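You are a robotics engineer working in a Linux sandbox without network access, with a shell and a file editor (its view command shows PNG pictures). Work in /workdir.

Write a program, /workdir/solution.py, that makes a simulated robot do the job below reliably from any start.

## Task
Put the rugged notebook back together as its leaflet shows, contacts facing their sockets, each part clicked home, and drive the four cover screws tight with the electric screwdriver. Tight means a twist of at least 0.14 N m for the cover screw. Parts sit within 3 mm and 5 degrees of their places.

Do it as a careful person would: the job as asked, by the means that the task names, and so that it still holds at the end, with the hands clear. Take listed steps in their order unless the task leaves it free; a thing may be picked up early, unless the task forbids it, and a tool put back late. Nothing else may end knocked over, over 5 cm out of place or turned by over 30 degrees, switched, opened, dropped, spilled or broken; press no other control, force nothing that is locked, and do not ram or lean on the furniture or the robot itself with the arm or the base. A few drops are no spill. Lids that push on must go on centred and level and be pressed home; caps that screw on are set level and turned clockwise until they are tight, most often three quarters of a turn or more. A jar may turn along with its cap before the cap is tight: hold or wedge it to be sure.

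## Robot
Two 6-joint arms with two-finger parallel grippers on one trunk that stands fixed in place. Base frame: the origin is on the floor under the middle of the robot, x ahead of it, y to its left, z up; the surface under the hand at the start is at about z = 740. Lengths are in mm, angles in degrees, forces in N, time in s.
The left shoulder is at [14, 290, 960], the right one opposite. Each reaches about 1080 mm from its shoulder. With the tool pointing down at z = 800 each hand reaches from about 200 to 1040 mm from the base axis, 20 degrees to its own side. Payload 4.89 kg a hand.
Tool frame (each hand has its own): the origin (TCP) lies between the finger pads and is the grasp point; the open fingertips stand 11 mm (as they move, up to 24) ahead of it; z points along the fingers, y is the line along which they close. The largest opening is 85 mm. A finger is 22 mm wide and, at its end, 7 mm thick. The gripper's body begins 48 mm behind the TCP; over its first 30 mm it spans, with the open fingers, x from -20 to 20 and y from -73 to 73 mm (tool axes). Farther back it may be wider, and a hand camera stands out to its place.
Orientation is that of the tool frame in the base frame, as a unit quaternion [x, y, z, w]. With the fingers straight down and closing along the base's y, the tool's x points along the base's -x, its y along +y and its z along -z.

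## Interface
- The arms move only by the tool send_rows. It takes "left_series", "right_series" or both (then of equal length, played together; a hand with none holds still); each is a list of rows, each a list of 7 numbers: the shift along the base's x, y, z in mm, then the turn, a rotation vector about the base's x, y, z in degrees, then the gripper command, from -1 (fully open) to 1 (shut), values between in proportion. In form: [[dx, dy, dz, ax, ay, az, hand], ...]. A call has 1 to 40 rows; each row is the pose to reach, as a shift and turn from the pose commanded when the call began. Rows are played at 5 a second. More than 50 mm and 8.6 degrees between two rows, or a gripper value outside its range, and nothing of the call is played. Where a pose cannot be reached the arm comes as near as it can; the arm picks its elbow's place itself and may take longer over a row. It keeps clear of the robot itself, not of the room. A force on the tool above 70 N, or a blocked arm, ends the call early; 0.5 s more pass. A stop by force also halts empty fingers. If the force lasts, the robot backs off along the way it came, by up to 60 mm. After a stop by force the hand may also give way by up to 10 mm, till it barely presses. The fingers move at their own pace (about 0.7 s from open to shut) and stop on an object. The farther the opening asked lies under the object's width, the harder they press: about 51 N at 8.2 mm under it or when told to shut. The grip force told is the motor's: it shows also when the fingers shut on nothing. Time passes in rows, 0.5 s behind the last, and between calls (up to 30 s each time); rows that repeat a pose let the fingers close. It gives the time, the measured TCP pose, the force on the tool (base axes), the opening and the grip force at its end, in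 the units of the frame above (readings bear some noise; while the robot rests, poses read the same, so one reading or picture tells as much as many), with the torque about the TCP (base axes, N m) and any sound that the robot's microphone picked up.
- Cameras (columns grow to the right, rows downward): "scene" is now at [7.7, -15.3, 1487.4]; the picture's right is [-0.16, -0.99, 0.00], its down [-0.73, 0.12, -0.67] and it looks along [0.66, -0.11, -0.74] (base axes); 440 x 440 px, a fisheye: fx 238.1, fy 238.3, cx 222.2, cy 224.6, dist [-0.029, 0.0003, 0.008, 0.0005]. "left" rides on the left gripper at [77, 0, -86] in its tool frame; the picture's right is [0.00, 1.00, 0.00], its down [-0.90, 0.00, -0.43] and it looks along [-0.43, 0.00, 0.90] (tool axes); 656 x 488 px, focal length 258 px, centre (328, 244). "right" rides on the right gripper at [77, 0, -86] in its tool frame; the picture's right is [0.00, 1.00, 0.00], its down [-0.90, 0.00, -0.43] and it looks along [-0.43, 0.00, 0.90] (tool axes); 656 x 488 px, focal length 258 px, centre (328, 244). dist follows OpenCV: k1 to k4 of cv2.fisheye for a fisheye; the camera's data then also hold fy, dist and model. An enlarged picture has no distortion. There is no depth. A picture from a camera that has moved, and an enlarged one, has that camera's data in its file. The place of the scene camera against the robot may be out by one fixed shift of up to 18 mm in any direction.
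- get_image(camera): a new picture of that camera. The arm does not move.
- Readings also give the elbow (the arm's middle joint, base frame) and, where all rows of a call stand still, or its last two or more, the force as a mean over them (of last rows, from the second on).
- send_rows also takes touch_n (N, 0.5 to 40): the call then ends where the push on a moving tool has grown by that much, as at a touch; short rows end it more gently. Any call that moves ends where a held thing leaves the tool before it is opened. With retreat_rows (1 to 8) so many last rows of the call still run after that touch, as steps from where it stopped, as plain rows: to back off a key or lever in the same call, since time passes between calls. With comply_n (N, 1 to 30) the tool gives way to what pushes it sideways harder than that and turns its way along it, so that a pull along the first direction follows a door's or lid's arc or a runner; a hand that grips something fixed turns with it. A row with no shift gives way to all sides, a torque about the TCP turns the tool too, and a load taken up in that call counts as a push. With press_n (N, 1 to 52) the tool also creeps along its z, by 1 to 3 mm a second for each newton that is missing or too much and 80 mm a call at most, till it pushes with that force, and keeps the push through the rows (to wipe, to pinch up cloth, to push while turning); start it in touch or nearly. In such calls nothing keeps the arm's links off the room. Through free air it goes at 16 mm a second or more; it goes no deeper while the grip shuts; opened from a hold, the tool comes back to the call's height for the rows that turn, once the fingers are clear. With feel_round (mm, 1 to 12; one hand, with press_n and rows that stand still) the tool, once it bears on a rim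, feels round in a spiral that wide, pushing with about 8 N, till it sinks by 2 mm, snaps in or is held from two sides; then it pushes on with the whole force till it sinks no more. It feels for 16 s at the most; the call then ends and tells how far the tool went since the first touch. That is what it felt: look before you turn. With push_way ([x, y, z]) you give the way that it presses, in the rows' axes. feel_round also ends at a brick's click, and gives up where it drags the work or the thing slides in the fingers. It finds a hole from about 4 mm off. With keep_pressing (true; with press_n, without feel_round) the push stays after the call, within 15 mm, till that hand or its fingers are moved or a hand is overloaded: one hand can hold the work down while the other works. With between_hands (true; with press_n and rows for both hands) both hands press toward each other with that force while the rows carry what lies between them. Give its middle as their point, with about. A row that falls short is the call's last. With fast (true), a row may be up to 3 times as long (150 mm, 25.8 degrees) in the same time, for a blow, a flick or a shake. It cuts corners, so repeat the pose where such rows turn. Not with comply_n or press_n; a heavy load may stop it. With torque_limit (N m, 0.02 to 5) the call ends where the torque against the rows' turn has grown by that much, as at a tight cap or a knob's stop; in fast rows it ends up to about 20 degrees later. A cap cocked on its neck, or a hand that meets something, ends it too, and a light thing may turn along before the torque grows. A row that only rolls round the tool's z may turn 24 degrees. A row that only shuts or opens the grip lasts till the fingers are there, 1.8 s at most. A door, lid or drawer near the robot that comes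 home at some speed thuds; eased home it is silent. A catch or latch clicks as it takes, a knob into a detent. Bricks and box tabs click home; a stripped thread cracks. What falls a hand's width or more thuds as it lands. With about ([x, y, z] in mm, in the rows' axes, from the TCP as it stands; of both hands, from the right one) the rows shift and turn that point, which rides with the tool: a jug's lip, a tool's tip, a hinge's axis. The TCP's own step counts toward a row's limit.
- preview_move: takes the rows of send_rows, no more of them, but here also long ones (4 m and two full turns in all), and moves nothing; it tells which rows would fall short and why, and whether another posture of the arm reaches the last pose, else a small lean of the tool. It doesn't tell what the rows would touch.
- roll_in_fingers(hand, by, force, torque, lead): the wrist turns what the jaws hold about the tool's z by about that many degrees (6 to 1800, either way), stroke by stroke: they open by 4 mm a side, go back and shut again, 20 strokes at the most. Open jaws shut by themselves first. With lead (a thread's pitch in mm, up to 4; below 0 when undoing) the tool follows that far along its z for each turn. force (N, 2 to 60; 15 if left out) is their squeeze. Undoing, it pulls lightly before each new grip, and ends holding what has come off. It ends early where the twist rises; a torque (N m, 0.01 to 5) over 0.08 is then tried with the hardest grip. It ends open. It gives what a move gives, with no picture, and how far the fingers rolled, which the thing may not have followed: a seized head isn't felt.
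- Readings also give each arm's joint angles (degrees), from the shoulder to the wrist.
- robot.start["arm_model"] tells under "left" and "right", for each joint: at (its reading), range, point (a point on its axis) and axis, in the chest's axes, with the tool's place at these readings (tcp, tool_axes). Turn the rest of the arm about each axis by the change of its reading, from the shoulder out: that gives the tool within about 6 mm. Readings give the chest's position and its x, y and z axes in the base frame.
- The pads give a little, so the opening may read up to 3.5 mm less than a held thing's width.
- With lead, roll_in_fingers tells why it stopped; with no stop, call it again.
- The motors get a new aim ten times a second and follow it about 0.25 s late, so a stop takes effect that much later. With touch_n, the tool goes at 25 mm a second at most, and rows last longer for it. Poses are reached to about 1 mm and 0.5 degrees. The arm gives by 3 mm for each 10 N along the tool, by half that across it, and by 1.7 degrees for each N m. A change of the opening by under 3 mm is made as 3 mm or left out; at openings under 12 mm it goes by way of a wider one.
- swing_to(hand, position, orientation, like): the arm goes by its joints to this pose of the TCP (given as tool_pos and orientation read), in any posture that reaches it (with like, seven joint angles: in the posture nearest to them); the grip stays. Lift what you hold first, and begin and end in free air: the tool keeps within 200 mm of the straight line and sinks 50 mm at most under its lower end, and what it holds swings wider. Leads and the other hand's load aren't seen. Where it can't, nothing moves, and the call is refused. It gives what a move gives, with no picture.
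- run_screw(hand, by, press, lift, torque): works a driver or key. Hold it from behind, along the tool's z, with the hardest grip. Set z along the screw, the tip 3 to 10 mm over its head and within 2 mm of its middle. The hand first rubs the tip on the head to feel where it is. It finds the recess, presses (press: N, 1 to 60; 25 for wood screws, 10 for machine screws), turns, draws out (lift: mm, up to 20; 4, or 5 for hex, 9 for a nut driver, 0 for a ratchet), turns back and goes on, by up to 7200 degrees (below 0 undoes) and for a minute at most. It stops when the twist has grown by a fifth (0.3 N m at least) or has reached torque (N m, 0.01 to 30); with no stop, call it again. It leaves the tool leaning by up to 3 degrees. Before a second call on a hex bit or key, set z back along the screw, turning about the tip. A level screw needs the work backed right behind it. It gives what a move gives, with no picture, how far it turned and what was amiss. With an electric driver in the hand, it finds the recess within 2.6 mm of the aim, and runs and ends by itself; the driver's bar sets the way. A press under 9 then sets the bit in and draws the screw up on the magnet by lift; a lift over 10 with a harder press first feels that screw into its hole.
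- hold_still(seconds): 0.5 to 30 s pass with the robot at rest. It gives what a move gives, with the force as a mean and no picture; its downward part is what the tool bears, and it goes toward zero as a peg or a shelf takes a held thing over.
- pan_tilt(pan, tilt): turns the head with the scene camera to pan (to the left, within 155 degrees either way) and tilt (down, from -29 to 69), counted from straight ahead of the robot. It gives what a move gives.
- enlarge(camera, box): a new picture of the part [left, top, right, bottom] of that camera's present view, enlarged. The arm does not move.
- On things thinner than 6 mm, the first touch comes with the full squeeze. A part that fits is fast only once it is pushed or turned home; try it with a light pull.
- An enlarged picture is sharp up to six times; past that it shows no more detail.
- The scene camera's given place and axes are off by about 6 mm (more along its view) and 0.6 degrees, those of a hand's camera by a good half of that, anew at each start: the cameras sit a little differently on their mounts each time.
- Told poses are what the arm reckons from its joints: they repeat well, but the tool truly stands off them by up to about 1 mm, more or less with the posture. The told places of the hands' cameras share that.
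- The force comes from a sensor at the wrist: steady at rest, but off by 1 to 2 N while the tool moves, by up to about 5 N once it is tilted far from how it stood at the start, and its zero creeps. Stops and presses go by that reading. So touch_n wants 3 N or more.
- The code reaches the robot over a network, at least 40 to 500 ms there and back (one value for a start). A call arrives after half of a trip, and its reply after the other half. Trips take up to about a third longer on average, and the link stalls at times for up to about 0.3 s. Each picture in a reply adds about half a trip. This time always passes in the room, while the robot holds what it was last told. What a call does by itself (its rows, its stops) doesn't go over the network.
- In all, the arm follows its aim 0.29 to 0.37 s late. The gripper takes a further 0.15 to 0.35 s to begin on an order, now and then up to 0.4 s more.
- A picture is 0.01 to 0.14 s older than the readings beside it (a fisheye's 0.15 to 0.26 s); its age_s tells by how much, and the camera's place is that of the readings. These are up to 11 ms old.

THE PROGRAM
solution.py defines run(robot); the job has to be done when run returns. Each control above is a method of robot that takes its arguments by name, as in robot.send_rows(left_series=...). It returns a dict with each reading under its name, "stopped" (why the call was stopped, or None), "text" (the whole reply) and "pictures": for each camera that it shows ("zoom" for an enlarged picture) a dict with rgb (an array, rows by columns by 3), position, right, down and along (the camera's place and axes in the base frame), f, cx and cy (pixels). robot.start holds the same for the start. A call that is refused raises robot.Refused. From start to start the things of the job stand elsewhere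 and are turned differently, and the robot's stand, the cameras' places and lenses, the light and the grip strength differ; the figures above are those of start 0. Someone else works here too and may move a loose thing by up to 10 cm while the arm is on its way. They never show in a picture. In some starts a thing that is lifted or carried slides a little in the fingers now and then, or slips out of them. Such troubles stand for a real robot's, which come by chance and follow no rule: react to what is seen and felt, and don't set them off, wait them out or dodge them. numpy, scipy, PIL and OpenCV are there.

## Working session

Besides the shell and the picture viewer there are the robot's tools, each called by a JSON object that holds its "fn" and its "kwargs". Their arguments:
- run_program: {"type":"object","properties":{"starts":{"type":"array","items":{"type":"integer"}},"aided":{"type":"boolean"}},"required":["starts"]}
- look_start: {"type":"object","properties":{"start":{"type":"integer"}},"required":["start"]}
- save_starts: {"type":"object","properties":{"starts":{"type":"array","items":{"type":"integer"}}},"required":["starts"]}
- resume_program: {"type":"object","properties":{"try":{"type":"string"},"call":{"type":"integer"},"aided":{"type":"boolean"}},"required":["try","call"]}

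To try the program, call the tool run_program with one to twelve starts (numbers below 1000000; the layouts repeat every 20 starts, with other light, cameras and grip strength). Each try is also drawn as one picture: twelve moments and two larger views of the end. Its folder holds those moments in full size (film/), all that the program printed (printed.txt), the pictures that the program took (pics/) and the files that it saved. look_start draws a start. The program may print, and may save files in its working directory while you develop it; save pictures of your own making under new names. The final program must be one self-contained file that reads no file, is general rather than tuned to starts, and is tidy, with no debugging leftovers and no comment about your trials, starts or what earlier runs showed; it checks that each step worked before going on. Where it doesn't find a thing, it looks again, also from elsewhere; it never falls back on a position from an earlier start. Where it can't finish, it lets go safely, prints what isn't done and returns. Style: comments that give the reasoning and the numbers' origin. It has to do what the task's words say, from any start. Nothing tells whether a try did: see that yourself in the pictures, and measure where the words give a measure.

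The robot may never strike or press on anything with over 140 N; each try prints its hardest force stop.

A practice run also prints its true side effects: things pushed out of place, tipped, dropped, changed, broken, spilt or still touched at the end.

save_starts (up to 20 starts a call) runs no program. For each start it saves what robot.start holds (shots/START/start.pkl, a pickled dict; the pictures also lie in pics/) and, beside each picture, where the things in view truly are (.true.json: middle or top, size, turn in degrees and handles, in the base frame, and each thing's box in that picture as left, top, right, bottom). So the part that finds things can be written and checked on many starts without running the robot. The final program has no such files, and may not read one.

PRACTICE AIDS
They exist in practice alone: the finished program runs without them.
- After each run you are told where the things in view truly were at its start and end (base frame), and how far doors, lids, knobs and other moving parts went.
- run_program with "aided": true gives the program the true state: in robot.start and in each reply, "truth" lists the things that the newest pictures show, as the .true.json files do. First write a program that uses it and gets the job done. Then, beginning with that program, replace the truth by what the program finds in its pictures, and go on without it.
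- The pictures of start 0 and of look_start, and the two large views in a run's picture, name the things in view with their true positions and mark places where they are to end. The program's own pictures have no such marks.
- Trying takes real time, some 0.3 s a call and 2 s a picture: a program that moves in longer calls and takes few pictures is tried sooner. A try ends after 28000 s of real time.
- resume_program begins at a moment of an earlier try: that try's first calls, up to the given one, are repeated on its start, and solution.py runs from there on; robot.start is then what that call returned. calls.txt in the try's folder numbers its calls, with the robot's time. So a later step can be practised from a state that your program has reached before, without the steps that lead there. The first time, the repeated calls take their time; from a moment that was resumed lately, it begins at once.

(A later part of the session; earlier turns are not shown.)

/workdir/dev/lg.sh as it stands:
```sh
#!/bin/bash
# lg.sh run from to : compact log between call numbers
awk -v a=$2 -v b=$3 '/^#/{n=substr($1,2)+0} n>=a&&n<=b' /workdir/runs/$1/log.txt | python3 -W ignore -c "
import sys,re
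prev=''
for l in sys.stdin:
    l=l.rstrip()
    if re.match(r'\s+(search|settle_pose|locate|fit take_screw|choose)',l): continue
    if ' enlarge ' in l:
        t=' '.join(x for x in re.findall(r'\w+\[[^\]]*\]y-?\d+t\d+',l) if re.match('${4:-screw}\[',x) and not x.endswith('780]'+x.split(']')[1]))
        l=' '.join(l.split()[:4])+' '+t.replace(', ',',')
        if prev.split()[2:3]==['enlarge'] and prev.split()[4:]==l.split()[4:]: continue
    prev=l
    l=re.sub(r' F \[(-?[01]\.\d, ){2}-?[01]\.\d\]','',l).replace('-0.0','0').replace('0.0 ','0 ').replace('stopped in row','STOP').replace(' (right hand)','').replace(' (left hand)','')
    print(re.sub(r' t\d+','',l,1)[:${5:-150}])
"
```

{"fn": "run_program", "kwargs": {"starts": [100,101,102,103,104,105,106,107,108,109,110,111]}}

```text
start 100: the program ran to its end; ended at 565 s after 285 calls; force stops 0; side effects: none; picture: runs/048_start100/film.png
truly, at the start (base frame, mm): short memory module middle [841.0, 93.0, 756.0], turned -94.0 degrees; tabbed hard disk middle [832.0, 223.0, 749.0], turned -82.0 degrees; flat battery pack middle [549.0, 237.0, 748.0], turned -91.0 degrees; modular optical drive middle [686.0, 190.0, 771.0], turned 160.0 degrees; vented base cover middle [641.0, -426.0, 747.0], turned -86.0 degrees; cover screw middle [850.0, -367.0, 752.0], turned -88.0 degrees; cover screw middle [851.0, -397.0, 752.0], turned -88.0 degrees; cover screw middle [852.0, -427.0, 752.0], turned -88.0 degrees; cover screw middle [853.0, -457.0, 752.0], turned -88.0 degrees; rugged notebook middle [690.0, -120.0, 765.0], turned -90.0 degrees; foam rib middle [841.0, 93.0, 747.0], turned -94.0 degrees; electric cross screwdriver middle [875.0, -170.0, 899.0], turned -88.0 degrees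; blue screw stand middle [851.0, -412.0, 745.0], turned -88.0 degrees; tool block middle [876.0, -170.0, 775.0], turned -88.0 degrees; leaflet middle [1023.0, 159.0, 873.0], turned -96.0 degrees; cooler fan middle [640.0, 405.0, 748.0], turned -90.0 degrees
truly, at the end (base frame, mm): short memory module middle [638.0, -127.0, 766.0], turned -90.0 degrees; tabbed hard disk middle [640.0, -215.0, 767.0], turned -90.0 degrees; flat battery pack middle [746.0, -185.0, 766.0], turned -90.0 degrees; modular optical drive middle [691.0, -12.0, 772.0], turned 180.0 degrees; vented base cover middle [690.0, -184.0, 784.0], turned -90.0 degrees; cover screw middle [788.0, -102.0, 776.0], turned -99.0 degrees; cover screw middle [787.0, -268.0, 776.0], turned -87.0 degrees; cover screw middle [591.0, -267.0, 776.0], turned -87.0 degrees; cover screw middle [592.0, -101.0, 776.0], turned -88.0 degrees; processor middle [580.0, 560.0, 755.0], turned -90.0 degrees; processor rest middle [580.0, 560.0, 746.0], turned -90.0 degrees; stick holder middle [570.0, 460.0, 747.0], turned -90.0 degrees; cooler fan middle [640.0, 405.0, 748.0], turned -90.0 degrees; long memory module middle [780.0, 548.0, 765.0], turned -90.0 degrees; long memory module middle [780.0, 574.0, 765.0], turned -90.0 degrees
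truly, parts that move: way bar (green end pushed in: it drives in; red: o slides from -5 (shut) to 5 (open) mm: 5 at the start, 5 to 5 on the way, 5 at the end; electric cross screwdriver shaft turns from 0 (shut) to 360 (open) degrees: 0 at the start, 0 to 0 on the way, 0 at the end
The notebook is back together.

start 101: the program ran to its end; ended at 544 s after 276 calls; force stops 0; side effects: none; picture: runs/048_start101/film.png
truly, at the start (base frame, mm): short memory module middle [793.0, 285.0, 756.0], turned -75.0 degrees; tabbed hard disk middle [745.0, 421.0, 749.0], turned -95.0 degrees; flat battery pack middle [489.0, 392.0, 748.0], turned -83.0 degrees; modular optical drive middle [618.0, 421.0, 771.0], turned -179.0 degrees; vented base cover middle [536.0, -219.0, 747.0], turned -91.0 degrees; cover screw middle [681.0, -201.0, 752.0], turned -90.0 degrees; cover screw middle [681.0, -231.0, 752.0], turned -90.0 degrees; cover screw middle [681.0, -261.0, 752.0], turned -90.0 degrees; cover screw middle [682.0, -291.0, 752.0], turned -90.0 degrees; electric cross screwdriver middle [790.0, 90.0, 899.0], turned -79.0 degrees; blue screw stand middle [681.0, -246.0, 745.0], turned -90.0 degrees; rugged notebook middle [590.0, 80.0, 765.0], turned -90.0 degrees; electric cross screwdriver shaft middle [791.0, 90.0, 795.0], turned to 0.0 degrees (shut 0.0, open 360.0); tool block middle [792.0, 90.0, 775.0], turned -79.0 degrees; foam rib middle [793.0, 285.0, 747.0], turned -75.0 degrees; leaflet middle [953.0, 291.0, 873.0], turned -90.0 degrees
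truly, at the end (base frame, mm): short memory module middle [538.0, 72.0, 766.0], turned -90.0 degrees; tabbed hard disk middle [540.0, -16.0, 767.0], turned -90.0 degrees; flat battery pack middle [646.0, 14.0, 766.0], turned -90.0 degrees; modular optical drive middle [591.0, 188.0, 772.0], turned 180.0 degrees; vented base cover middle [590.0, 15.0, 784.0], turned -90.0 degrees; cover screw middle [492.0, -68.0, 776.0], turned -90.0 degrees; cover screw middle [688.0, -68.0, 776.0], turned -89.0 degrees; cover screw middle [688.0, 98.0, 776.0], turned -90.0 degrees; boot stick middle [470.0, 660.0, 767.0], turned -90.0 degrees; stick holder middle [470.0, 660.0, 747.0], turned -90.0 degrees; cooler fan middle [540.0, 605.0, 748.0], turned -90.0 degrees; processor middle [480.0, 760.0, 755.0], turned -90.0 degrees; processor rest middle [480.0, 760.0, 746.0], turned -90.0 degrees; foam block middle [618.0, 424.0, 749.0], turned -89.0 degrees; heat sink middle [680.0, 605.0, 760.0], turned -90.0 degrees; long memory module middle [680.0, 696.0, 765.0], turned -90.0 degrees
truly, parts that move: electric cross screwdriver shaft turns from 0 (shut) to 360 (open) degrees: 0 at the start, -8647.6 to 0 on the way, -8647.6 at the end; way bar (green end pushed in: it drives in; red: o slides from -5 (shut) to 5 (open) mm: 5 at the start, 5 to 5 on the way, 5 at the end
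The notebook is back together.

start 102: the program ran to its end; ended at 578 s after 308 calls; force stops 0; side effects: none; picture: runs/048_start102/film.png
truly, at the start (base frame, mm): short memory module middle [864.0, 134.0, 756.0], turned -80.0 degrees; tabbed hard disk middle [851.0, 291.0, 749.0], turned -9.0 degrees; flat battery pack middle [588.0, 168.0, 748.0], turned -86.0 degrees; modular optical drive middle [705.0, 182.0, 771.0], turned 180.0 degrees; vented base cover middle [664.0, -412.0, 747.0], turned -91.0 degrees; cover screw middle [812.0, -357.0, 752.0], turned -88.0 degrees; cover screw middle [813.0, -387.0, 752.0], turned -88.0 degrees; cover screw middle [814.0, -417.0, 752.0], turned -88.0 degrees; cover screw middle [815.0, -447.0, 752.0], turned -88.0 degrees; blue screw stand middle [814.0, -402.0, 745.0], turned -88.0 degrees; rugged notebook middle [690.0, -120.0, 765.0], turned -90.0 degrees; foam rib middle [864.0, 134.0, 747.0], turned -80.0 degrees; electric cross screwdriver middle [874.0, -126.0, 899.0], turned -88.0 degrees; way bar (green end pushed in: it drives in; red: o middle [869.0, -126.0, 848.0], slid to 5.0 (shut -5.0, open 5.0); cooler fan middle [640.0, 405.0, 748.0], turned -90.0 degrees; heat sink middle [780.0, 405.0, 760.0], turned -90.0 degrees
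truly, at the end (base frame, mm): short memory module middle [637.0, -128.0, 766.0], turned -90.0 degrees; tabbed hard disk middle [638.0, -216.0, 767.0], turned -90.0 degrees; flat battery pack middle [745.0, -186.0, 766.0], turned -90.0 degrees; modular optical drive middle [691.0, -12.0, 772.0], turned 180.0 degrees; vented base cover middle [689.0, -185.0, 784.0], turned -90.0 degrees; cover screw middle [591.0, -102.0, 776.0], turned -85.0 degrees; cover screw middle [787.0, -103.0, 776.0], turned -88.0 degrees; boot stick middle [570.0, 460.0, 767.0], turned -90.0 degrees; processor middle [580.0, 560.0, 755.0], turned -90.0 degrees; processor rest middle [580.0, 560.0, 746.0], turned -90.0 degrees; stick holder middle [570.0, 460.0, 747.0], turned -90.0 degrees; thumb nut middle [650.0, 555.0, 755.0], turned -90.0 degrees; thumb nut middle [650.0, 500.0, 755.0], turned -90.0 degrees; cooler fan middle [640.0, 405.0, 748.0], turned -90.0 degrees; long memory module middle [780.0, 548.0, 765.0], turned -90.0 degrees; long memory module middle [780.0, 574.0, 765.0], turned -90.0 degrees
truly, parts that move: way bar (green end pushed in: it drives in; red: o slides from -5 (shut) to 5 (open) mm: 5 at the start, 5 to 5 on the way, 5 at the end; electric cross screwdriver shaft turns from 0 (shut) to 360 (open) degrees: 0 at the start, 0 to 0 on the way, 0 at the end
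Trouble in fitting the battery: the battery no longer lies where it was seen.
Trouble in fitting the battery: the battery slipped out of the fingers.
The notebook is back together.

start 103: the program ran to its end; ended at 597 s after 320 calls; force stops 0; side effects: none; picture: runs/048_start103/film.png
truly, at the start (base frame, mm): short memory module middle [691.0, 83.0, 756.0], turned -108.0 degrees; tabbed hard disk middle [667.0, 307.0, 749.0], turned -165.0 degrees; flat battery pack middle [371.0, 268.0, 748.0], turned 63.0 degrees; modular optical drive middle [505.0, 232.0, 771.0], turned -180.0 degrees; vented base cover middle [448.0, -401.0, 747.0], turned -13.0 degrees; cover screw middle [716.0, -270.0, 752.0], turned -124.0 degrees; cover screw middle [699.0, -295.0, 752.0], turned -124.0 degrees; cover screw middle [682.0, -320.0, 752.0], turned -124.0 degrees; cover screw middle [665.0, -345.0, 752.0], turned -124.0 degrees; electric cross screwdriver middle [682.0, -81.0, 899.0], turned -94.0 degrees; way bar (green end pushed in: it drives in; red: o middle [677.0, -81.0, 848.0], slid to 5.0 (shut -5.0, open 5.0); foam rib middle [691.0, 83.0, 747.0], turned -108.0 degrees; electric cross screwdriver shaft middle [682.0, -81.0, 795.0], turned to 0.0 degrees (shut 0.0, open 360.0); tool block middle [683.0, -81.0, 775.0], turned -94.0 degrees; rugged notebook middle [490.0, -70.0, 765.0], turned -90.0 degrees; leaflet middle [864.0, 163.0, 873.0], turned -89.0 degrees
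truly, at the end (base frame, mm): short memory module middle [438.0, -78.0, 766.0], turned -90.0 degrees; tabbed hard disk middle [440.0, -166.0, 767.0], turned -90.0 degrees; flat battery pack middle [546.0, -136.0, 766.0], turned -90.0 degrees; modular optical drive middle [491.0, 38.0, 772.0], turned -180.0 degrees; vented base cover middle [490.0, -135.0, 784.0], turned -90.0 degrees; cover screw middle [588.0, -218.0, 776.0], turned -125.0 degrees; cover screw middle [392.0, -218.0, 776.0], turned -140.0 degrees; cover screw middle [588.0, -52.0, 776.0], turned -138.0 degrees; cover screw middle [392.0, -52.0, 776.0], turned -125.0 degrees; boot stick middle [370.0, 510.0, 767.0], turned -90.0 degrees; processor middle [380.0, 610.0, 755.0], turned -90.0 degrees; stick holder middle [370.0, 510.0, 747.0], turned -90.0 degrees; processor rest middle [380.0, 610.0, 746.0], turned -90.0 degrees; cooler fan middle [440.0, 455.0, 748.0], turned -90.0 degrees; long memory module middle [580.0, 572.0, 765.0], turned -90.0 degrees; long memory module middle [580.0, 546.0, 765.0], turned -90.0 degrees
truly, parts that move: way bar (green end pushed in: it drives in; red: o slides from -5 (shut) to 5 (open) mm: 5 at the start, 5 to 5 on the way, 5 at the end; electric cross screwdriver shaft turns from 0 (shut) to 360 (open) degrees: 0 at the start, -8787.7 to 0 on the way, -8787.7 at the end
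Trouble in fitting the hard disk: the hard disk slipped out of the fingers.
Trouble in fitting the hard disk: the hard disk slipped out of the fingers.
Trouble in fitting the battery: the battery no longer lies where it was seen.
The notebook is back together.

start 104: the program ran to its end; ended at 576 s after 297 calls; force stops 0; side effects: none; picture: runs/048_start104/film.png
truly, at the start (base frame, mm): short memory module middle [848.0, 222.0, 756.0], turned -73.0 degrees; tabbed hard disk middle [763.0, 394.0, 749.0], turned -176.0 degrees; flat battery pack middle [584.0, 313.0, 748.0], turned -95.0 degrees; modular optical drive middle [710.0, 252.0, 771.0], turned 178.0 degrees; vented base cover middle [653.0, -355.0, 747.0], turned -25.0 degrees; cover screw middle [880.0, -186.0, 752.0], turned -99.0 degrees; cover screw middle [875.0, -216.0, 752.0], turned -99.0 degrees; cover screw middle [871.0, -246.0, 752.0], turned -99.0 degrees; cover screw middle [866.0, -275.0, 752.0], turned -99.0 degrees; foam rib middle [848.0, 222.0, 747.0], turned -73.0 degrees; rugged notebook middle [690.0, -20.0, 765.0], turned -90.0 degrees; cooler fan middle [640.0, 505.0, 748.0], turned -90.0 degrees; heat sink middle [780.0, 505.0, 760.0], turned -90.0 degrees; blue screw stand middle [873.0, -231.0, 745.0], turned -99.0 degrees; electric cross screwdriver middle [884.0, -36.0, 899.0], turned -70.0 degrees; boot stick middle [570.0, 560.0, 767.0], turned -90.0 degrees
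truly, at the end (base frame, mm): short memory module middle [638.0, -28.0, 766.0], turned -90.0 degrees; tabbed hard disk middle [640.0, -116.0, 767.0], turned -90.0 degrees; flat battery pack middle [746.0, -86.0, 766.0], turned -90.0 degrees; modular optical drive middle [691.0, 87.0, 772.0], turned 180.0 degrees; vented base cover middle [690.0, -85.0, 784.0], turned -90.0 degrees; cover screw middle [592.0, -168.0, 776.0], turned -144.0 degrees; cover screw middle [592.0, -2.0, 776.0], turned -102.0 degrees; cover screw middle [788.0, -3.0, 776.0], turned -107.0 degrees; cover screw middle [788.0, -169.0, 776.0], turned -117.0 degrees; boot stick middle [570.0, 560.0, 767.0], turned -90.0 degrees; stick holder middle [570.0, 560.0, 747.0], turned -90.0 degrees; processor middle [580.0, 660.0, 755.0], turned -90.0 degrees; processor rest middle [580.0, 660.0, 746.0], turned -90.0 degrees; thumb nut middle [650.0, 600.0, 755.0], turned -90.0 degrees; cooler fan middle [640.0, 505.0, 748.0], turned -90.0 degrees; thumb nut middle [650.0, 655.0, 755.0], turned -90.0 degrees
truly, parts that move: way bar (green end pushed in: it drives in; red: o slides from -5 (shut) to 5 (open) mm: 5 at the start, 5 to 5 on the way, 5 at the end; electric cross screwdriver shaft turns from 0 (shut) to 360 (open) degrees: 0 at the start, -8701.4 to 0 on the way, -8701.4 at the end
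Trouble in setting screw 1 in its hole: the screw slipped out of the fingers.
The notebook is back together.

start 105: the program ran to its end; ended at 598 s after 286 calls; force stops 0; side effects: none; picture: runs/048_start105/film.png
truly, at the start (base frame, mm): short memory module middle [799.0, 294.0, 756.0], turned -104.0 degrees; tabbed hard disk middle [806.0, 483.0, 749.0], turned -121.0 degrees; flat battery pack middle [525.0, 382.0, 748.0], turned -99.0 degrees; modular optical drive middle [653.0, 370.0, 771.0], turned -177.0 degrees; vented base cover middle [564.0, -231.0, 747.0], turned 177.0 degrees; foam block middle [653.0, 372.0, 749.0], turned -87.0 degrees; electric cross screwdriver middle [836.0, 46.0, 899.0], turned -82.0 degrees; rugged notebook middle [640.0, 80.0, 765.0], turned -90.0 degrees; foam rib middle [799.0, 294.0, 747.0], turned -104.0 degrees; way bar (green end pushed in: it drives in; red: o middle [831.0, 45.0, 848.0], slid to 5.0 (shut -5.0, open 5.0); tool block middle [837.0, 46.0, 775.0], turned -82.0 degrees; leaflet middle [982.0, 358.0, 873.0], turned -92.0 degrees
truly, at the end (base frame, mm): short memory module middle [588.0, 72.0, 766.0], turned -90.0 degrees; tabbed hard disk middle [590.0, -16.0, 767.0], turned -90.0 degrees; flat battery pack middle [696.0, 14.0, 766.0], turned -90.0 degrees; modular optical drive middle [641.0, 188.0, 772.0], turned 180.0 degrees; vented base cover middle [640.0, 15.0, 784.0], turned -90.0 degrees; cover screw middle [542.0, -68.0, 776.0], turned -90.0 degrees; boot stick middle [520.0, 660.0, 767.0], turned -90.0 degrees; stick holder middle [520.0, 660.0, 747.0], turned -90.0 degrees; cooler fan middle [590.0, 605.0, 748.0], turned -90.0 degrees; thumb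 nut middle [600.0, 700.0, 755.0], turned -90.0 degrees; processor middle [530.0, 760.0, 755.0], turned -90.0 degrees; processor rest middle [530.0, 760.0, 746.0], turned -90.0 degrees; foam block middle [653.0, 372.0, 749.0], turned -87.0 degrees; heat sink middle [730.0, 605.0, 760.0], turned -90.0 degrees; long memory module middle [730.0, 696.0, 765.0], turned -90.0 degrees; yellow power lead middle [740.0, -505.0, 743.0]
truly, parts that move: way bar (green end pushed in: it drives in; red: o slides from -5 (shut) to 5 (open) mm: 5 at the start, 5 to 5 on the way, 5 at the end; electric cross screwdriver shaft turns from 0 (shut) to 360 (open) degrees: 0 at the start, 0 to 0 on the way, 0 at the end
The notebook is back together.

start 106: the program ran to its end; ended at 603 s after 283 calls; force stops 0; side effects: none; picture: runs/048_start106/film.png
truly, at the start (base frame, mm): short memory module middle [820.0, 262.0, 756.0], turned -106.0 degrees; tabbed hard disk middle [794.0, 425.0, 749.0], turned 123.0 degrees; flat battery pack middle [536.0, 352.0, 748.0], turned -97.0 degrees; modular optical drive middle [655.0, 332.0, 771.0], turned 180.0 degrees; vented base cover middle [616.0, -271.0, 747.0], turned -179.0 degrees; blue screw stand middle [811.0, -245.0, 745.0], turned -84.0 degrees; electric cross screwdriver middle [838.0, -81.0, 899.0], turned -117.0 degrees; rugged notebook middle [640.0, 30.0, 765.0], turned -90.0 degrees; yellow power lead middle [740.0, -555.0, 743.0]; yellow power plug middle [845.0, -495.0, 745.0], turned -90.0 degrees; way bar (green end pushed in: it drives in; red: o middle [834.0, -79.0, 848.0], slid to 5.0 (shut -5.0, open 5.0); electric cross screwdriver shaft middle [839.0, -82.0, 795.0],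 turned to 0.0 degrees (shut 0.0, open 360.0); tool block middle [839.0, -82.0, 775.0], turned -117.0 degrees; yellow power plug middle [845.0, -615.0, 745.0], turned -90.0 degrees; foam rib middle [820.0, 262.0, 747.0], turned -106.0 degrees
truly, at the end (base frame, mm): short memory module middle [588.0, 22.0, 766.0], turned -90.0 degrees; tabbed hard disk middle [590.0, -66.0, 767.0], turned -90.0 degrees; flat battery pack middle [696.0, -36.0, 766.0], turned -90.0 degrees; modular optical drive middle [641.0, 137.0, 772.0], turned 180.0 degrees; vented base cover middle [640.0, -35.0, 784.0], turned -90.0 degrees; cover screw middle [542.0, -118.0, 776.0], turned -82.0 degrees; boot stick middle [520.0, 610.0, 767.0], turned -90.0 degrees; stick holder middle [520.0, 610.0, 747.0], turned -90.0 degrees; cooler fan middle [590.0, 555.0, 748.0], turned -90.0 degrees; processor middle [530.0, 710.0, 755.0], turned -90.0 degrees; thumb nut middle [600.0, 650.0, 755.0], turned -90.0 degrees; processor rest middle [530.0, 710.0, 746.0], turned -90.0 degrees; thumb nut middle [600.0, 705.0, 755.0], turned -90.0 degrees; heat sink middle [730.0, 555.0, 760.0], turned -90.0 degrees; long memory module middle [730.0, 646.0, 765.0], turned -90.0 degrees; long memory module middle [730.0, 672.0, 765.0], turned -90.0 degrees
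truly, parts that move: way bar (green end pushed in: it drives in; red: o slides from -5 (shut) to 5 (open) mm: 5 at the start, 5 to 5 on the way, 5 at the end; electric cross screwdriver shaft turns from 0 (shut) to 360 (open) degrees: 0 at the start, -8729.6 to 0 on the way, -8729.6 at the end
The notebook is back together.

start 107: the program ran to its end; ended at 499 s after 335 calls; force stops 0; side effects: none; picture: runs/048_start107/film.png
truly, at the start (base frame, mm): short memory module middle [673.0, 323.0, 756.0], turned -70.0 degrees; tabbed hard disk middle [642.0, 462.0, 749.0], turned -97.0 degrees; flat battery pack middle [381.0, 441.0, 748.0], turned 89.0 degrees; modular optical drive middle [498.0, 405.0, 771.0], turned -173.0 degrees; vented base cover middle [442.0, -250.0, 747.0], turned -12.0 degrees; cover screw middle [670.0, -97.0, 752.0], turned -105.0 degrees; cover screw middle [662.0, -126.0, 752.0], turned -105.0 degrees; cover screw middle [654.0, -155.0, 752.0], turned -105.0 degrees; cover screw middle [647.0, -184.0, 752.0], turned -105.0 degrees; blue screw stand middle [658.0, -140.0, 745.0], turned -105.0 degrees; leaflet middle [834.0, 267.0, 873.0], turned -91.0 degrees; electric cross screwdriver middle [674.0, 103.0, 899.0], turned -90.0 degrees; foam rib middle [673.0, 323.0, 747.0], turned -70.0 degrees; yellow power plug middle [695.0, -445.0, 745.0], turned -90.0 degrees; way bar (green end pushed in: it drives in; red: o middle [670.0, 103.0, 848.0], slid to 5.0 (shut -5.0, open 5.0); yellow power lead middle [590.0, -505.0, 743.0]
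truly, at the end (base frame, mm): short memory module middle [438.0, 72.0, 766.0], turned -90.0 degrees; tabbed hard disk middle [440.0, -16.0, 767.0], turned -90.0 degrees; modular optical drive middle [491.0, 188.0, 772.0], turned 180.0 degrees; vented base cover middle [490.0, 15.0, 784.0], turned -90.0 degrees; cover screw middle [226.0, 13.0, 49.0], turned -155.0 degrees; cover screw middle [392.0, 98.0, 780.0], turned -104.0 degrees; cover screw middle [588.0, -68.0, 780.0], turned -107.0 degrees; boot stick middle [370.0, 660.0, 767.0], turned -90.0 degrees; cooler fan middle [440.0, 605.0, 748.0], turned -90.0 degrees; stick holder middle [370.0, 660.0, 747.0], turned -90.0 degrees; heat sink middle [580.0, 605.0, 760.0], turned -90.0 degrees; foam block middle [498.0, 408.0, 749.0], turned -83.0 degrees; long memory module middle [580.0, 696.0, 765.0], turned -90.0 degrees; yellow power lead middle [590.0, -505.0, 743.0]; thumb nut middle [450.0, 755.0, 755.0], turned -90.0 degrees; long memory module middle [580.0, 722.0, 765.0], turned -90.0 degrees
truly, parts that move: way bar (green end pushed in: it drives in; red: o slides from -5 (shut) to 5 (open) mm: 5 at the start, 5 to 5 on the way, 5 at the end; electric cross screwdriver shaft turns from 0 (shut) to 360 (open) degrees: 0 at the start, 0 to 0 on the way, 0 at the end
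Trouble in setting screw 1 in its hole: the screw slipped out of the fingers.
Trouble in setting screw 4 in its hole: the stand is empty and no fallen screw is to be seen.
Trouble in setting screw 4 in its hole: the stand is empty and no fallen screw is to be seen.
Trouble in setting screw 4 in its hole: the stand is empty and no fallen screw is to be seen.
Trouble in setting screw 4 in its hole: the stand is empty and no fallen screw is to be seen.
Trouble in setting screw 4 in its hole: the stand is empty and no fallen screw is to be seen.
Trouble in setting screw 4 in its hole: the stand is empty and no fallen screw is to be seen.
Trouble in setting screw 4 in its hole: the stand is empty and no fallen screw is to be seen.
Trouble in setting screw 4 in its hole: the stand is empty and no fallen screw is to be seen.
Not done: setting screw 4 in its hole; driving the screws and putting the screwdriver back.

start 108: the program ran to its end; ended at 855 s after 389 calls; force stops 1, the hardest at 120 N; side effects: none; picture: runs/048_start108/film.png
truly, at the start (base frame, mm): short memory module middle [775.0, 78.0, 756.0], turned -89.0 degrees; tabbed hard disk middle [761.0, 282.0, 749.0], turned -17.0 degrees; flat battery pack middle [465.0, 313.0, 748.0], turned 88.0 degrees; modular optical drive middle [601.0, 215.0, 771.0], turned -168.0 degrees; vented base cover middle [571.0, -367.0, 747.0], turned -97.0 degrees; cover screw middle [793.0, -311.0, 752.0], turned -106.0 degrees; cover screw middle [785.0, -340.0, 752.0], turned -106.0 degrees; cover screw middle [776.0, -369.0, 752.0], turned -106.0 degrees; cover screw middle [768.0, -397.0, 752.0], turned -106.0 degrees; rugged notebook middle [590.0, -70.0, 765.0], turned -90.0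 degrees; foam rib middle [775.0, 78.0, 747.0], turned -89.0 degrees; electric cross screwdriver middle [782.0, -180.0, 899.0], turned -78.0 degrees; blue screw stand middle [781.0, -354.0, 745.0], turned -106.0 degrees; yellow power lead middle [690.0, -655.0, 743.0]; way bar (green end pushed in: it drives in; red: o middle [778.0, -181.0, 848.0], slid to 5.0 (shut -5.0, open 5.0); yellow power plug middle [795.0, -595.0, 745.0], turned -90.0 degrees
truly, at the end (base frame, mm): short memory module middle [538.0, -78.0, 766.0], turned -90.0 degrees; tabbed hard disk middle [540.0, -166.0, 767.0], turned -90.0 degrees; flat battery pack middle [646.0, -136.0, 766.0], turned -90.0 degrees; modular optical drive middle [591.0, 38.0, 772.0], turned -180.0 degrees; vented base cover middle [590.0, -135.0, 784.0], turned -90.0 degrees; cover screw middle [688.0, -52.0, 776.0], turned -124.0 degrees; cover screw middle [492.0, -218.0, 776.0], turned -107.0 degrees; cover screw middle [688.0, -218.0, 776.0], turned -106.0 degrees; cover screw middle [492.0, -52.0, 776.0], turned -126.0 degrees; boot stick middle [470.0, 510.0, 767.0], turned -90.0 degrees; processor middle [480.0, 610.0, 755.0], turned -90.0 degrees; stick holder middle [470.0, 510.0, 747.0], turned -90.0 degrees; processor rest middle [480.0, 610.0, 746.0], turned -90.0 degrees; thumb nut middle [550.0, 550.0, 755.0], turned -90.0 degrees; cooler fan middle [540.0, 455.0, 748.0], turned -90.0 degrees; long memory module middle [680.0, 572.0, 765.0], turned -90.0 degrees
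truly, parts that move: way bar (green end pushed in: it drives in; red: o slides from -5 (shut) to 5 (open) mm: 5 at the start, 5 to 5 on the way, 5 at the end; electric cross screwdriver shaft turns from 0 (shut) to 360 (open) degrees: 0 at the start, -8843.6 to 0 on the way, -8843.6 at the end
Trouble in fitting the battery: the battery slipped out of the fingers.
Trouble in fitting the battery: the fingers came down on something beside the battery.
Trouble in fitting the battery: the fingers came down on something beside the battery.
Trouble in fitting the battery: the fingers did not close on the battery.
Trouble in fitting the battery: the fingers did not close on the battery.
The notebook is back together.

start 109: the program ran to its end; ended at 632 s after 300 calls; force stops 0; side effects: none; picture: runs/048_start109/film.png
truly, at the start (base frame, mm): short memory module middle [638.0, 265.0, 756.0], turned -84.0 degrees; tabbed hard disk middle [655.0, 392.0, 749.0], turned 158.0 degrees; flat battery pack middle [355.0, 248.0, 748.0], turned 77.0 degrees; modular optical drive middle [507.0, 297.0, 771.0], turned 179.0 degrees; vented base cover middle [461.0, -319.0, 747.0], turned -80.0 degrees; cover screw middle [656.0, -262.0, 752.0], turned -72.0 degrees; cover screw middle [665.0, -291.0, 752.0], turned -72.0 degrees; cover screw middle [674.0, -320.0, 752.0], turned -72.0 degrees; cover screw middle [683.0, -348.0, 752.0], turned -72.0 degrees; electric cross screwdriver middle [681.0, -140.0, 899.0], turned -60.0 degrees; blue screw stand middle [670.0, -305.0, 745.0], turned -72.0 degrees; rugged notebook middle [490.0, -20.0, 765.0], turned -90.0 degrees; way bar (green end pushed in: it drives in; red: o middle [677.0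, -142.0, 848.0], slid to 5.0 (shut -5.0, open 5.0); yellow power plug middle [695.0, -545.0, 745.0], turned -90.0 degrees; foam rib middle [638.0, 265.0, 747.0], turned -84.0 degrees; yellow power lead middle [590.0, -605.0, 743.0]
truly, at the end (base frame, mm): short memory module middle [437.0, -28.0, 766.0], turned -90.0 degrees; tabbed hard disk middle [439.0, -116.0, 767.0], turned -90.0 degrees; flat battery pack middle [545.0, -86.0, 766.0], turned -90.0 degrees; modular optical drive middle [491.0, 88.0, 772.0], turned 180.0 degrees; vented base cover middle [489.0, -85.0, 784.0], turned -90.0 degrees; cover screw middle [391.0, -168.0, 776.0], turned -73.0 degrees; cover screw middle [587.0, -168.0, 776.0], turned -91.0 degrees; cover screw middle [587.0, -2.0, 776.0], turned -68.0 degrees; cover screw middle [391.0, -2.0, 776.0], turned -72.0 degrees; boot stick middle [370.0, 560.0, 767.0], turned -90.0 degrees; cooler fan middle [440.0, 505.0, 748.0], turned -90.0 degrees; stick holder middle [370.0, 560.0, 747.0], turned -90.0 degrees; processor middle [380.0, 660.0, 755.0], turned -90.0 degrees; long memory module middle [580.0, 596.0, 765.0], turned -90.0 degrees; long memory module middle [580.0, 622.0, 765.0], turned -90.0 degrees; processor rest middle [380.0, 660.0, 746.0], turned -90.0 degrees
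truly, parts that move: way bar (green end pushed in: it drives in; red: o slides from -5 (shut) to 5 (open) mm: 5 at the start, 5 to 5 on the way, 5 at the end; electric cross screwdriver shaft turns from 0 (shut) to 360 (open) degrees: 0 at the start, -8810.8 to 0 on the way, -8810.8 at the end
The notebook is back together.

start 110: the program ran to its end; ended at 586 s after 299 calls; force stops 0; side effects: none; picture: runs/048_start110/film.png
truly, at the start (base frame, mm): short memory module middle [742.0, 193.0, 756.0], turned -58.0 degrees; tabbed hard disk middle [714.0, 447.0, 749.0], turned -176.0 degrees; flat battery pack middle [419.0, 370.0, 748.0], turned -93.0 degrees; modular optical drive middle [552.0, 319.0, 771.0], turned 165.0 degrees; vented base cover middle [520.0, -297.0, 747.0], turned -88.0 degrees; cover screw middle [707.0, -128.0, 752.0], turned -96.0 degrees; cover screw middle [704.0, -158.0, 752.0], turned -96.0 degrees; cover screw middle [701.0, -188.0, 752.0], turned -96.0 degrees; cover screw middle [698.0, -218.0, 752.0], turned -96.0 degrees; blue screw stand middle [702.0, -173.0, 745.0], turned -96.0 degrees; electric cross screwdriver middle [740.0, -23.0, 899.0], turned -82.0 degrees; way bar (green end pushed in: it drives in; red: o middle [735.0, -24.0, 848.0], slid to 5.0 (shut -5.0, open 5.0); yellow power plug middle [745.0, -495.0, 745.0], turned -90.0 degrees; electric cross screwdriver shaft middle [741.0, -23.0, 795.0], turned to 0.0 degrees (shut 0.0, open 360.0); tool block middle [741.0, -23.0, 775.0], turned -82.0 degrees; rugged notebook middle [540.0, 30.0, 765.0], turned -90.0 degrees
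truly, at the end (base frame, mm): short memory module middle [488.0, 22.0, 766.0], turned -90.0 degrees; tabbed hard disk middle [490.0, -66.0, 767.0], turned -90.0 degrees; flat battery pack middle [596.0, -36.0, 766.0], turned -90.0 degrees; modular optical drive middle [541.0, 137.0, 772.0], turned 180.0 degrees; vented base cover middle [540.0, -35.0, 784.0], turned -90.0 degrees; cover screw middle [638.0, -118.0, 776.0], turned -94.0 degrees; cover screw middle [442.0, -118.0, 776.0], turned -102.0 degrees; boot stick middle [420.0, 610.0, 767.0], turned -90.0 degrees; stick holder middle [420.0, 610.0, 747.0], turned -90.0 degrees; cooler fan middle [490.0, 555.0, 748.0], turned -90.0 degrees; thumb nut middle [500.0, 650.0, 755.0], turned -90.0 degrees; processor middle [430.0, 710.0, 755.0], turned -90.0 degrees; thumb nut middle [500.0, 705.0, 755.0], turned -90.0 degrees; processor rest middle [430.0, 710.0, 746.0], turned -90.0 degrees; heat sink middle [630.0, 555.0, 760.0], turned -90.0 degrees; long memory module middle [630.0, 646.0, 765.0], turned -90.0 degrees
truly, parts that move: way bar (green end pushed in: it drives in; red: o slides from -5 (shut) to 5 (open) mm: 5 at the start, 5 to 5 on the way, 5 at the end; electric cross screwdriver shaft turns from 0 (shut) to 360 (open) degrees: 0 at the start, -8839.2 to 0 on the way, -8839.2 at the end
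Trouble in setting screw 1 in its hole: the screw slipped out of the fingers.
The notebook is back together.

start 111: the program ran to its end; ended at 629 s after 330 calls; force stops 0; side effects: none; picture: runs/048_start111/film.png
truly, at the start (base frame, mm): short memory module middle [716.0, 63.0, 756.0], turned -93.0 degrees; tabbed hard disk middle [682.0, 297.0, 749.0], turned -85.0 degrees; flat battery pack middle [430.0, 268.0, 748.0], turned -82.0 degrees; modular optical drive middle [555.0, 272.0, 771.0], turned -175.0 degrees; vented base cover middle [518.0, -396.0, 747.0], turned -92.0 degrees; cover screw middle [695.0, -209.0, 752.0], turned -75.0 degrees; cover screw middle [702.0, -238.0, 752.0], turned -75.0 degrees; cover screw middle [710.0, -267.0, 752.0], turned -75.0 degrees; cover screw middle [718.0, -296.0, 752.0], turned -75.0 degrees; electric cross screwdriver middle [734.0, -78.0, 899.0], turned -87.0 degrees; foam rib middle [716.0, 63.0, 747.0], turned -93.0 degrees; way bar (green end pushed in: it drives in; red: o middle [729.0, -78.0, 848.0], slid to 5.0 (shut -5.0, open 5.0); rugged notebook middle [540.0, -70.0, 765.0], turned -90.0 degrees; electric cross screwdriver shaft middle [735.0, -78.0, 795.0], turned to 0.0 degrees (shut 0.0, open 360.0); blue screw stand middle [706.0, -252.0, 745.0], turned -75.0 degrees; tool block middle [735.0, -78.0, 775.0], turned -87.0 degrees
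truly, at the end (base frame, mm): short memory module middle [488.0, -78.0, 766.0], turned -90.0 degrees; tabbed hard disk middle [490.0, -166.0, 767.0], turned -90.0 degrees; flat battery pack middle [596.0, -136.0, 766.0], turned -90.0 degrees; modular optical drive middle [541.0, 38.0, 772.0], turned -180.0 degrees; vented base cover middle [540.0, -135.0, 784.0], turned -90.0 degrees; cover screw middle [638.0, -52.0, 776.0], turned -74.0 degrees; cover screw middle [442.0, -218.0, 776.0], turned -75.0 degrees; cover screw middle [638.0, -218.0, 776.0], turned -75.0 degrees; cover screw middle [442.0, -52.0, 776.0], turned -94.0 degrees; boot stick middle [420.0, 510.0, 767.0], turned -90.0 degrees; processor middle [430.0, 610.0, 755.0], turned -90.0 degrees; stick holder middle [420.0, 510.0, 747.0], turned -90.0 degrees; processor rest middle [430.0, 610.0, 746.0], turned -90.0 degrees; cooler fan middle [490.0, 455.0, 748.0], turned -90.0 degrees; long memory module middle [630.0, 572.0, 765.0], turned -90.0 degrees; long memory module middle [630.0, 546.0, 765.0], turned -90.0 degrees
truly, parts that move: way bar (green end pushed in: it drives in; red: o slides from -5 (shut) to 5 (open) mm: 5 at the start, 5 to 5 on the way, 5 at the end; electric cross screwdriver shaft turns from 0 (shut) to 360 (open) degrees: 0 at the start, -8722.7 to 0 on the way, -8722.7 at the end
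Trouble in fitting the battery: the battery no longer lies where it was seen.
Trouble in fitting the base cover: the base cover slipped out of the fingers.
The notebook is back together.
```

```bash
cd /workdir && python3 dev/st.py 048 | cut -c1-330; for s in 104 107 110; do echo == $s; n=$(grep -B1 "screw slipped" runs/048_start$s/log.txt | head -1 | sed 's/^#\([0-9]*\).*/\1/'); dev/lg.sh 048_start$s $((n-7)) $n screw 220; grep -h "^offsets" runs/048_start$s/log.txt | sed 's/.* N /N /'; grep find_fallen runs/048_start$s/log.txt; done
```

```text
100 END t 565 52/52/25/25/38 7#205:feel_round z-1]}
101 END t 544 38/38/52/38/25 
102 END t 577 38/25/38/25/38 3#89:the battery no longer lies where it was seen. | 3#105:the battery slipped out of the fingers. | 10#296:grip s0.94 [-0.0, -0.3, -6.0, -0.2, -0.2, 0.1]
103 END t 597 52/38/25/10/38 2#72:the hard disk slipped out of the fingers. | 2#85:the hard disk slipped out of the fingers. | 2#99:grip s0.95 [-0.7, 0.1, -3.6, -0.1, 0.5, 0.1] | 3#116:the battery no longer lies where it was seen. | 5#189:grip s0.92 [0.0, -0.5, -4.5, -0.2, -0.1, 0.1] | 10#292:grip s0.94 [0.2, -0.1, -4.0, 0.0, 0.
104 END t 575 38/38/38/25/25 5#152:grip s0.92 [1.3, -1.5, -4.5, 0.2, 0.1, 0.3] | 6#178:the screw slipped out of the fingers. | 10#285:grip s0.94 [0.0, 0.5, -5.1, 0.0, 0.1, 0.2]
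105 END t 598 52/25/38/25/38 
106 END t 602 52/38/38/25/38 
107 END t 498 52/52/38/25/38 6#182:the screw slipped out of the fingers. | 9#249:the stand is empty and no fallen screw is to be seen. | 9#261:the stand is empty and no fallen screw is to be seen. | 9#273:the stand is empty and no fallen screw is to be seen. | 9#285:the stand is empty and no fallen screw is to be seen. | 9#297:t
108 END t 855 38/38/38/38/25 2#73:grip s0.76 [0.7, 0.3, -5.8, 0.3, 0.1, -0.7] | 3#95:the battery slipped out of the fingers. | 3#110:the fingers came down on something beside the battery. | 3#133:the fingers came down on something beside the battery. | 3#157:the fingers did not close on the battery. | 3#173:LIMIT | 3#174:the fin
109 END t 631 52/38/38/38/25 1#57:grip s0.88 [0.6, 0.2, -4.2, 0.2, 0.4, 0.2] | 10#283:grip s0.94 [-0.9, -0.1, -3.8, 0.5, 0.2, -0.3]
110 END t 585 52/38/38/10/25 6#178:the screw slipped out of the fingers. | 7#215:feel_round z-1]} | 10#282:grip s0.88 [0.4, 0.3, -5.5, -0.2, 0.4, -0.1]
111 END t 628 52/38/25/10/25 1#49:grip s0.83 [-1.9, -0.7, -2.1, 0.5, -5.3, 0.6] | 1#57:grip s0.96 [1.6, 0.2, -1.6, -0.3, 3.9, -0.4] | 3#98:the battery no longer lies where it was seen. | 3#117:grip s0.81 [0.1, 0.4, -2.7, 0.3, -0.4, 0.0] | 5#171:the base cover slipped out of the fingers. | 10#303:grip s0.94 [0.1, 0.0, -4.1, -0.3,
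== 104
#171 r r2  [879.5 -188.1 809.9 -0.3 -0.2 -0.1] w 20.1
#172 enlarge right 
    head_near -> Fit(880.3 -187.8 759.5 0 0 0 s0.86 v1.00) 0.0s
#173 r r2  [879.8 -188.0 789.8 -0.3 -0.2 -0.1] w 20.1
#174 r r10 {'touch_n': 4.0} [880.9 -187.8 774.8 0.2 0.3 -0.1] w 20.1
#175 r r4  [880.9 -187.7 774.8 0.2 0.3 -0.1] w 9.1
#176 r r3  [880.6 -188.0 790.9 0.2 0.3 -0.1] w 9.1
#177 r r2  [880.8 -188.1 831.6 0.2 0.3 -0.1] w 6.8
#178 r r13  [593.0 -3.1 832.2 0.6 0.6 -0.6] w 6.5
!!!!! Trouble in setting screw 1 in its hole: the screw slipped out of the fingers.
N 689.7 -86.3 740.0 0.0 0.0 -0.2
    find_fallen_screw -> [616.3 40.3 781.6 -76.6 0.0 -90.0] 0.9s
== 107
#175 r r2  [668.7 -96.7 809.4 0.1 -0.1 0] w 19.9
#176 enlarge right 
    head_near -> Fit(669.3 -96.2 759.5 0 0 0 s0.81 v1.00) 0.0s
#177 r r2  [669.4 -96.9 789.2 0.1 -0.1 0] w 19.9
#178 r r10 {'touch_n': 4.0} [669.5 -96.0 775.0 0.1 -0.1 0] w 19.9
#179 r r4  [669.4 -96.0 775.0 0.1 -0.1 0] w 8.9
#180 r r3  [669.2 -96.0 790.9 0.1 -0.1 0] w 8.9
#181 r r2  [669.4 -95.8 832.7 0.2 -0.1 0] w 8.9
#182 r r13  [391.1 98.8 832.0 0.2 -0.1 0] w 3.1
!!!!! Trouble in setting screw 1 in its hole: the screw slipped out of the fingers.
N 489.2 15.3 740.0 0.0 0.0 -0.0
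== 110
#171 r r2  [696.5 -219.3 809.6 -0.1 -0.1 -0.1] w 20.1
#172 enlarge right 
    head_near -> Fit(697.9 -218.7 759.3 0 0 0 s0.83 v1.00) 0.0s
#173 r r2  [697.9 -219.2 789.2 -0.1 -0.1 -0.1] w 20.1
#174 r r10 {'touch_n': 4.0} [697.7 -218.3 774.8 -0.1 -0.1 -0.1] w 20.1
#175 r r4  [697.7 -218.3 774.8 -0.1 -0.1 0.3] w 8.7
#176 r r3  [697.7 -218.3 790.6 -0.1 -0.1 0.3] w 8.7
#177 r r2  [697.6 -218.3 832.9 -0.1 -0.1 0.3] w 8.7
#178 r r14  [441.0 47.1 832.7 -0.1 0 0.3] w 3.0
!!!!! Trouble in setting screw 1 in its hole: the screw slipped out of the fingers.
N 539.6 -35.8 740.0 0.0 0.0 0.1
    find_fallen_screw -> [419.0 16.2 781.6 66.3 38.3 120.0] 0.9s
```

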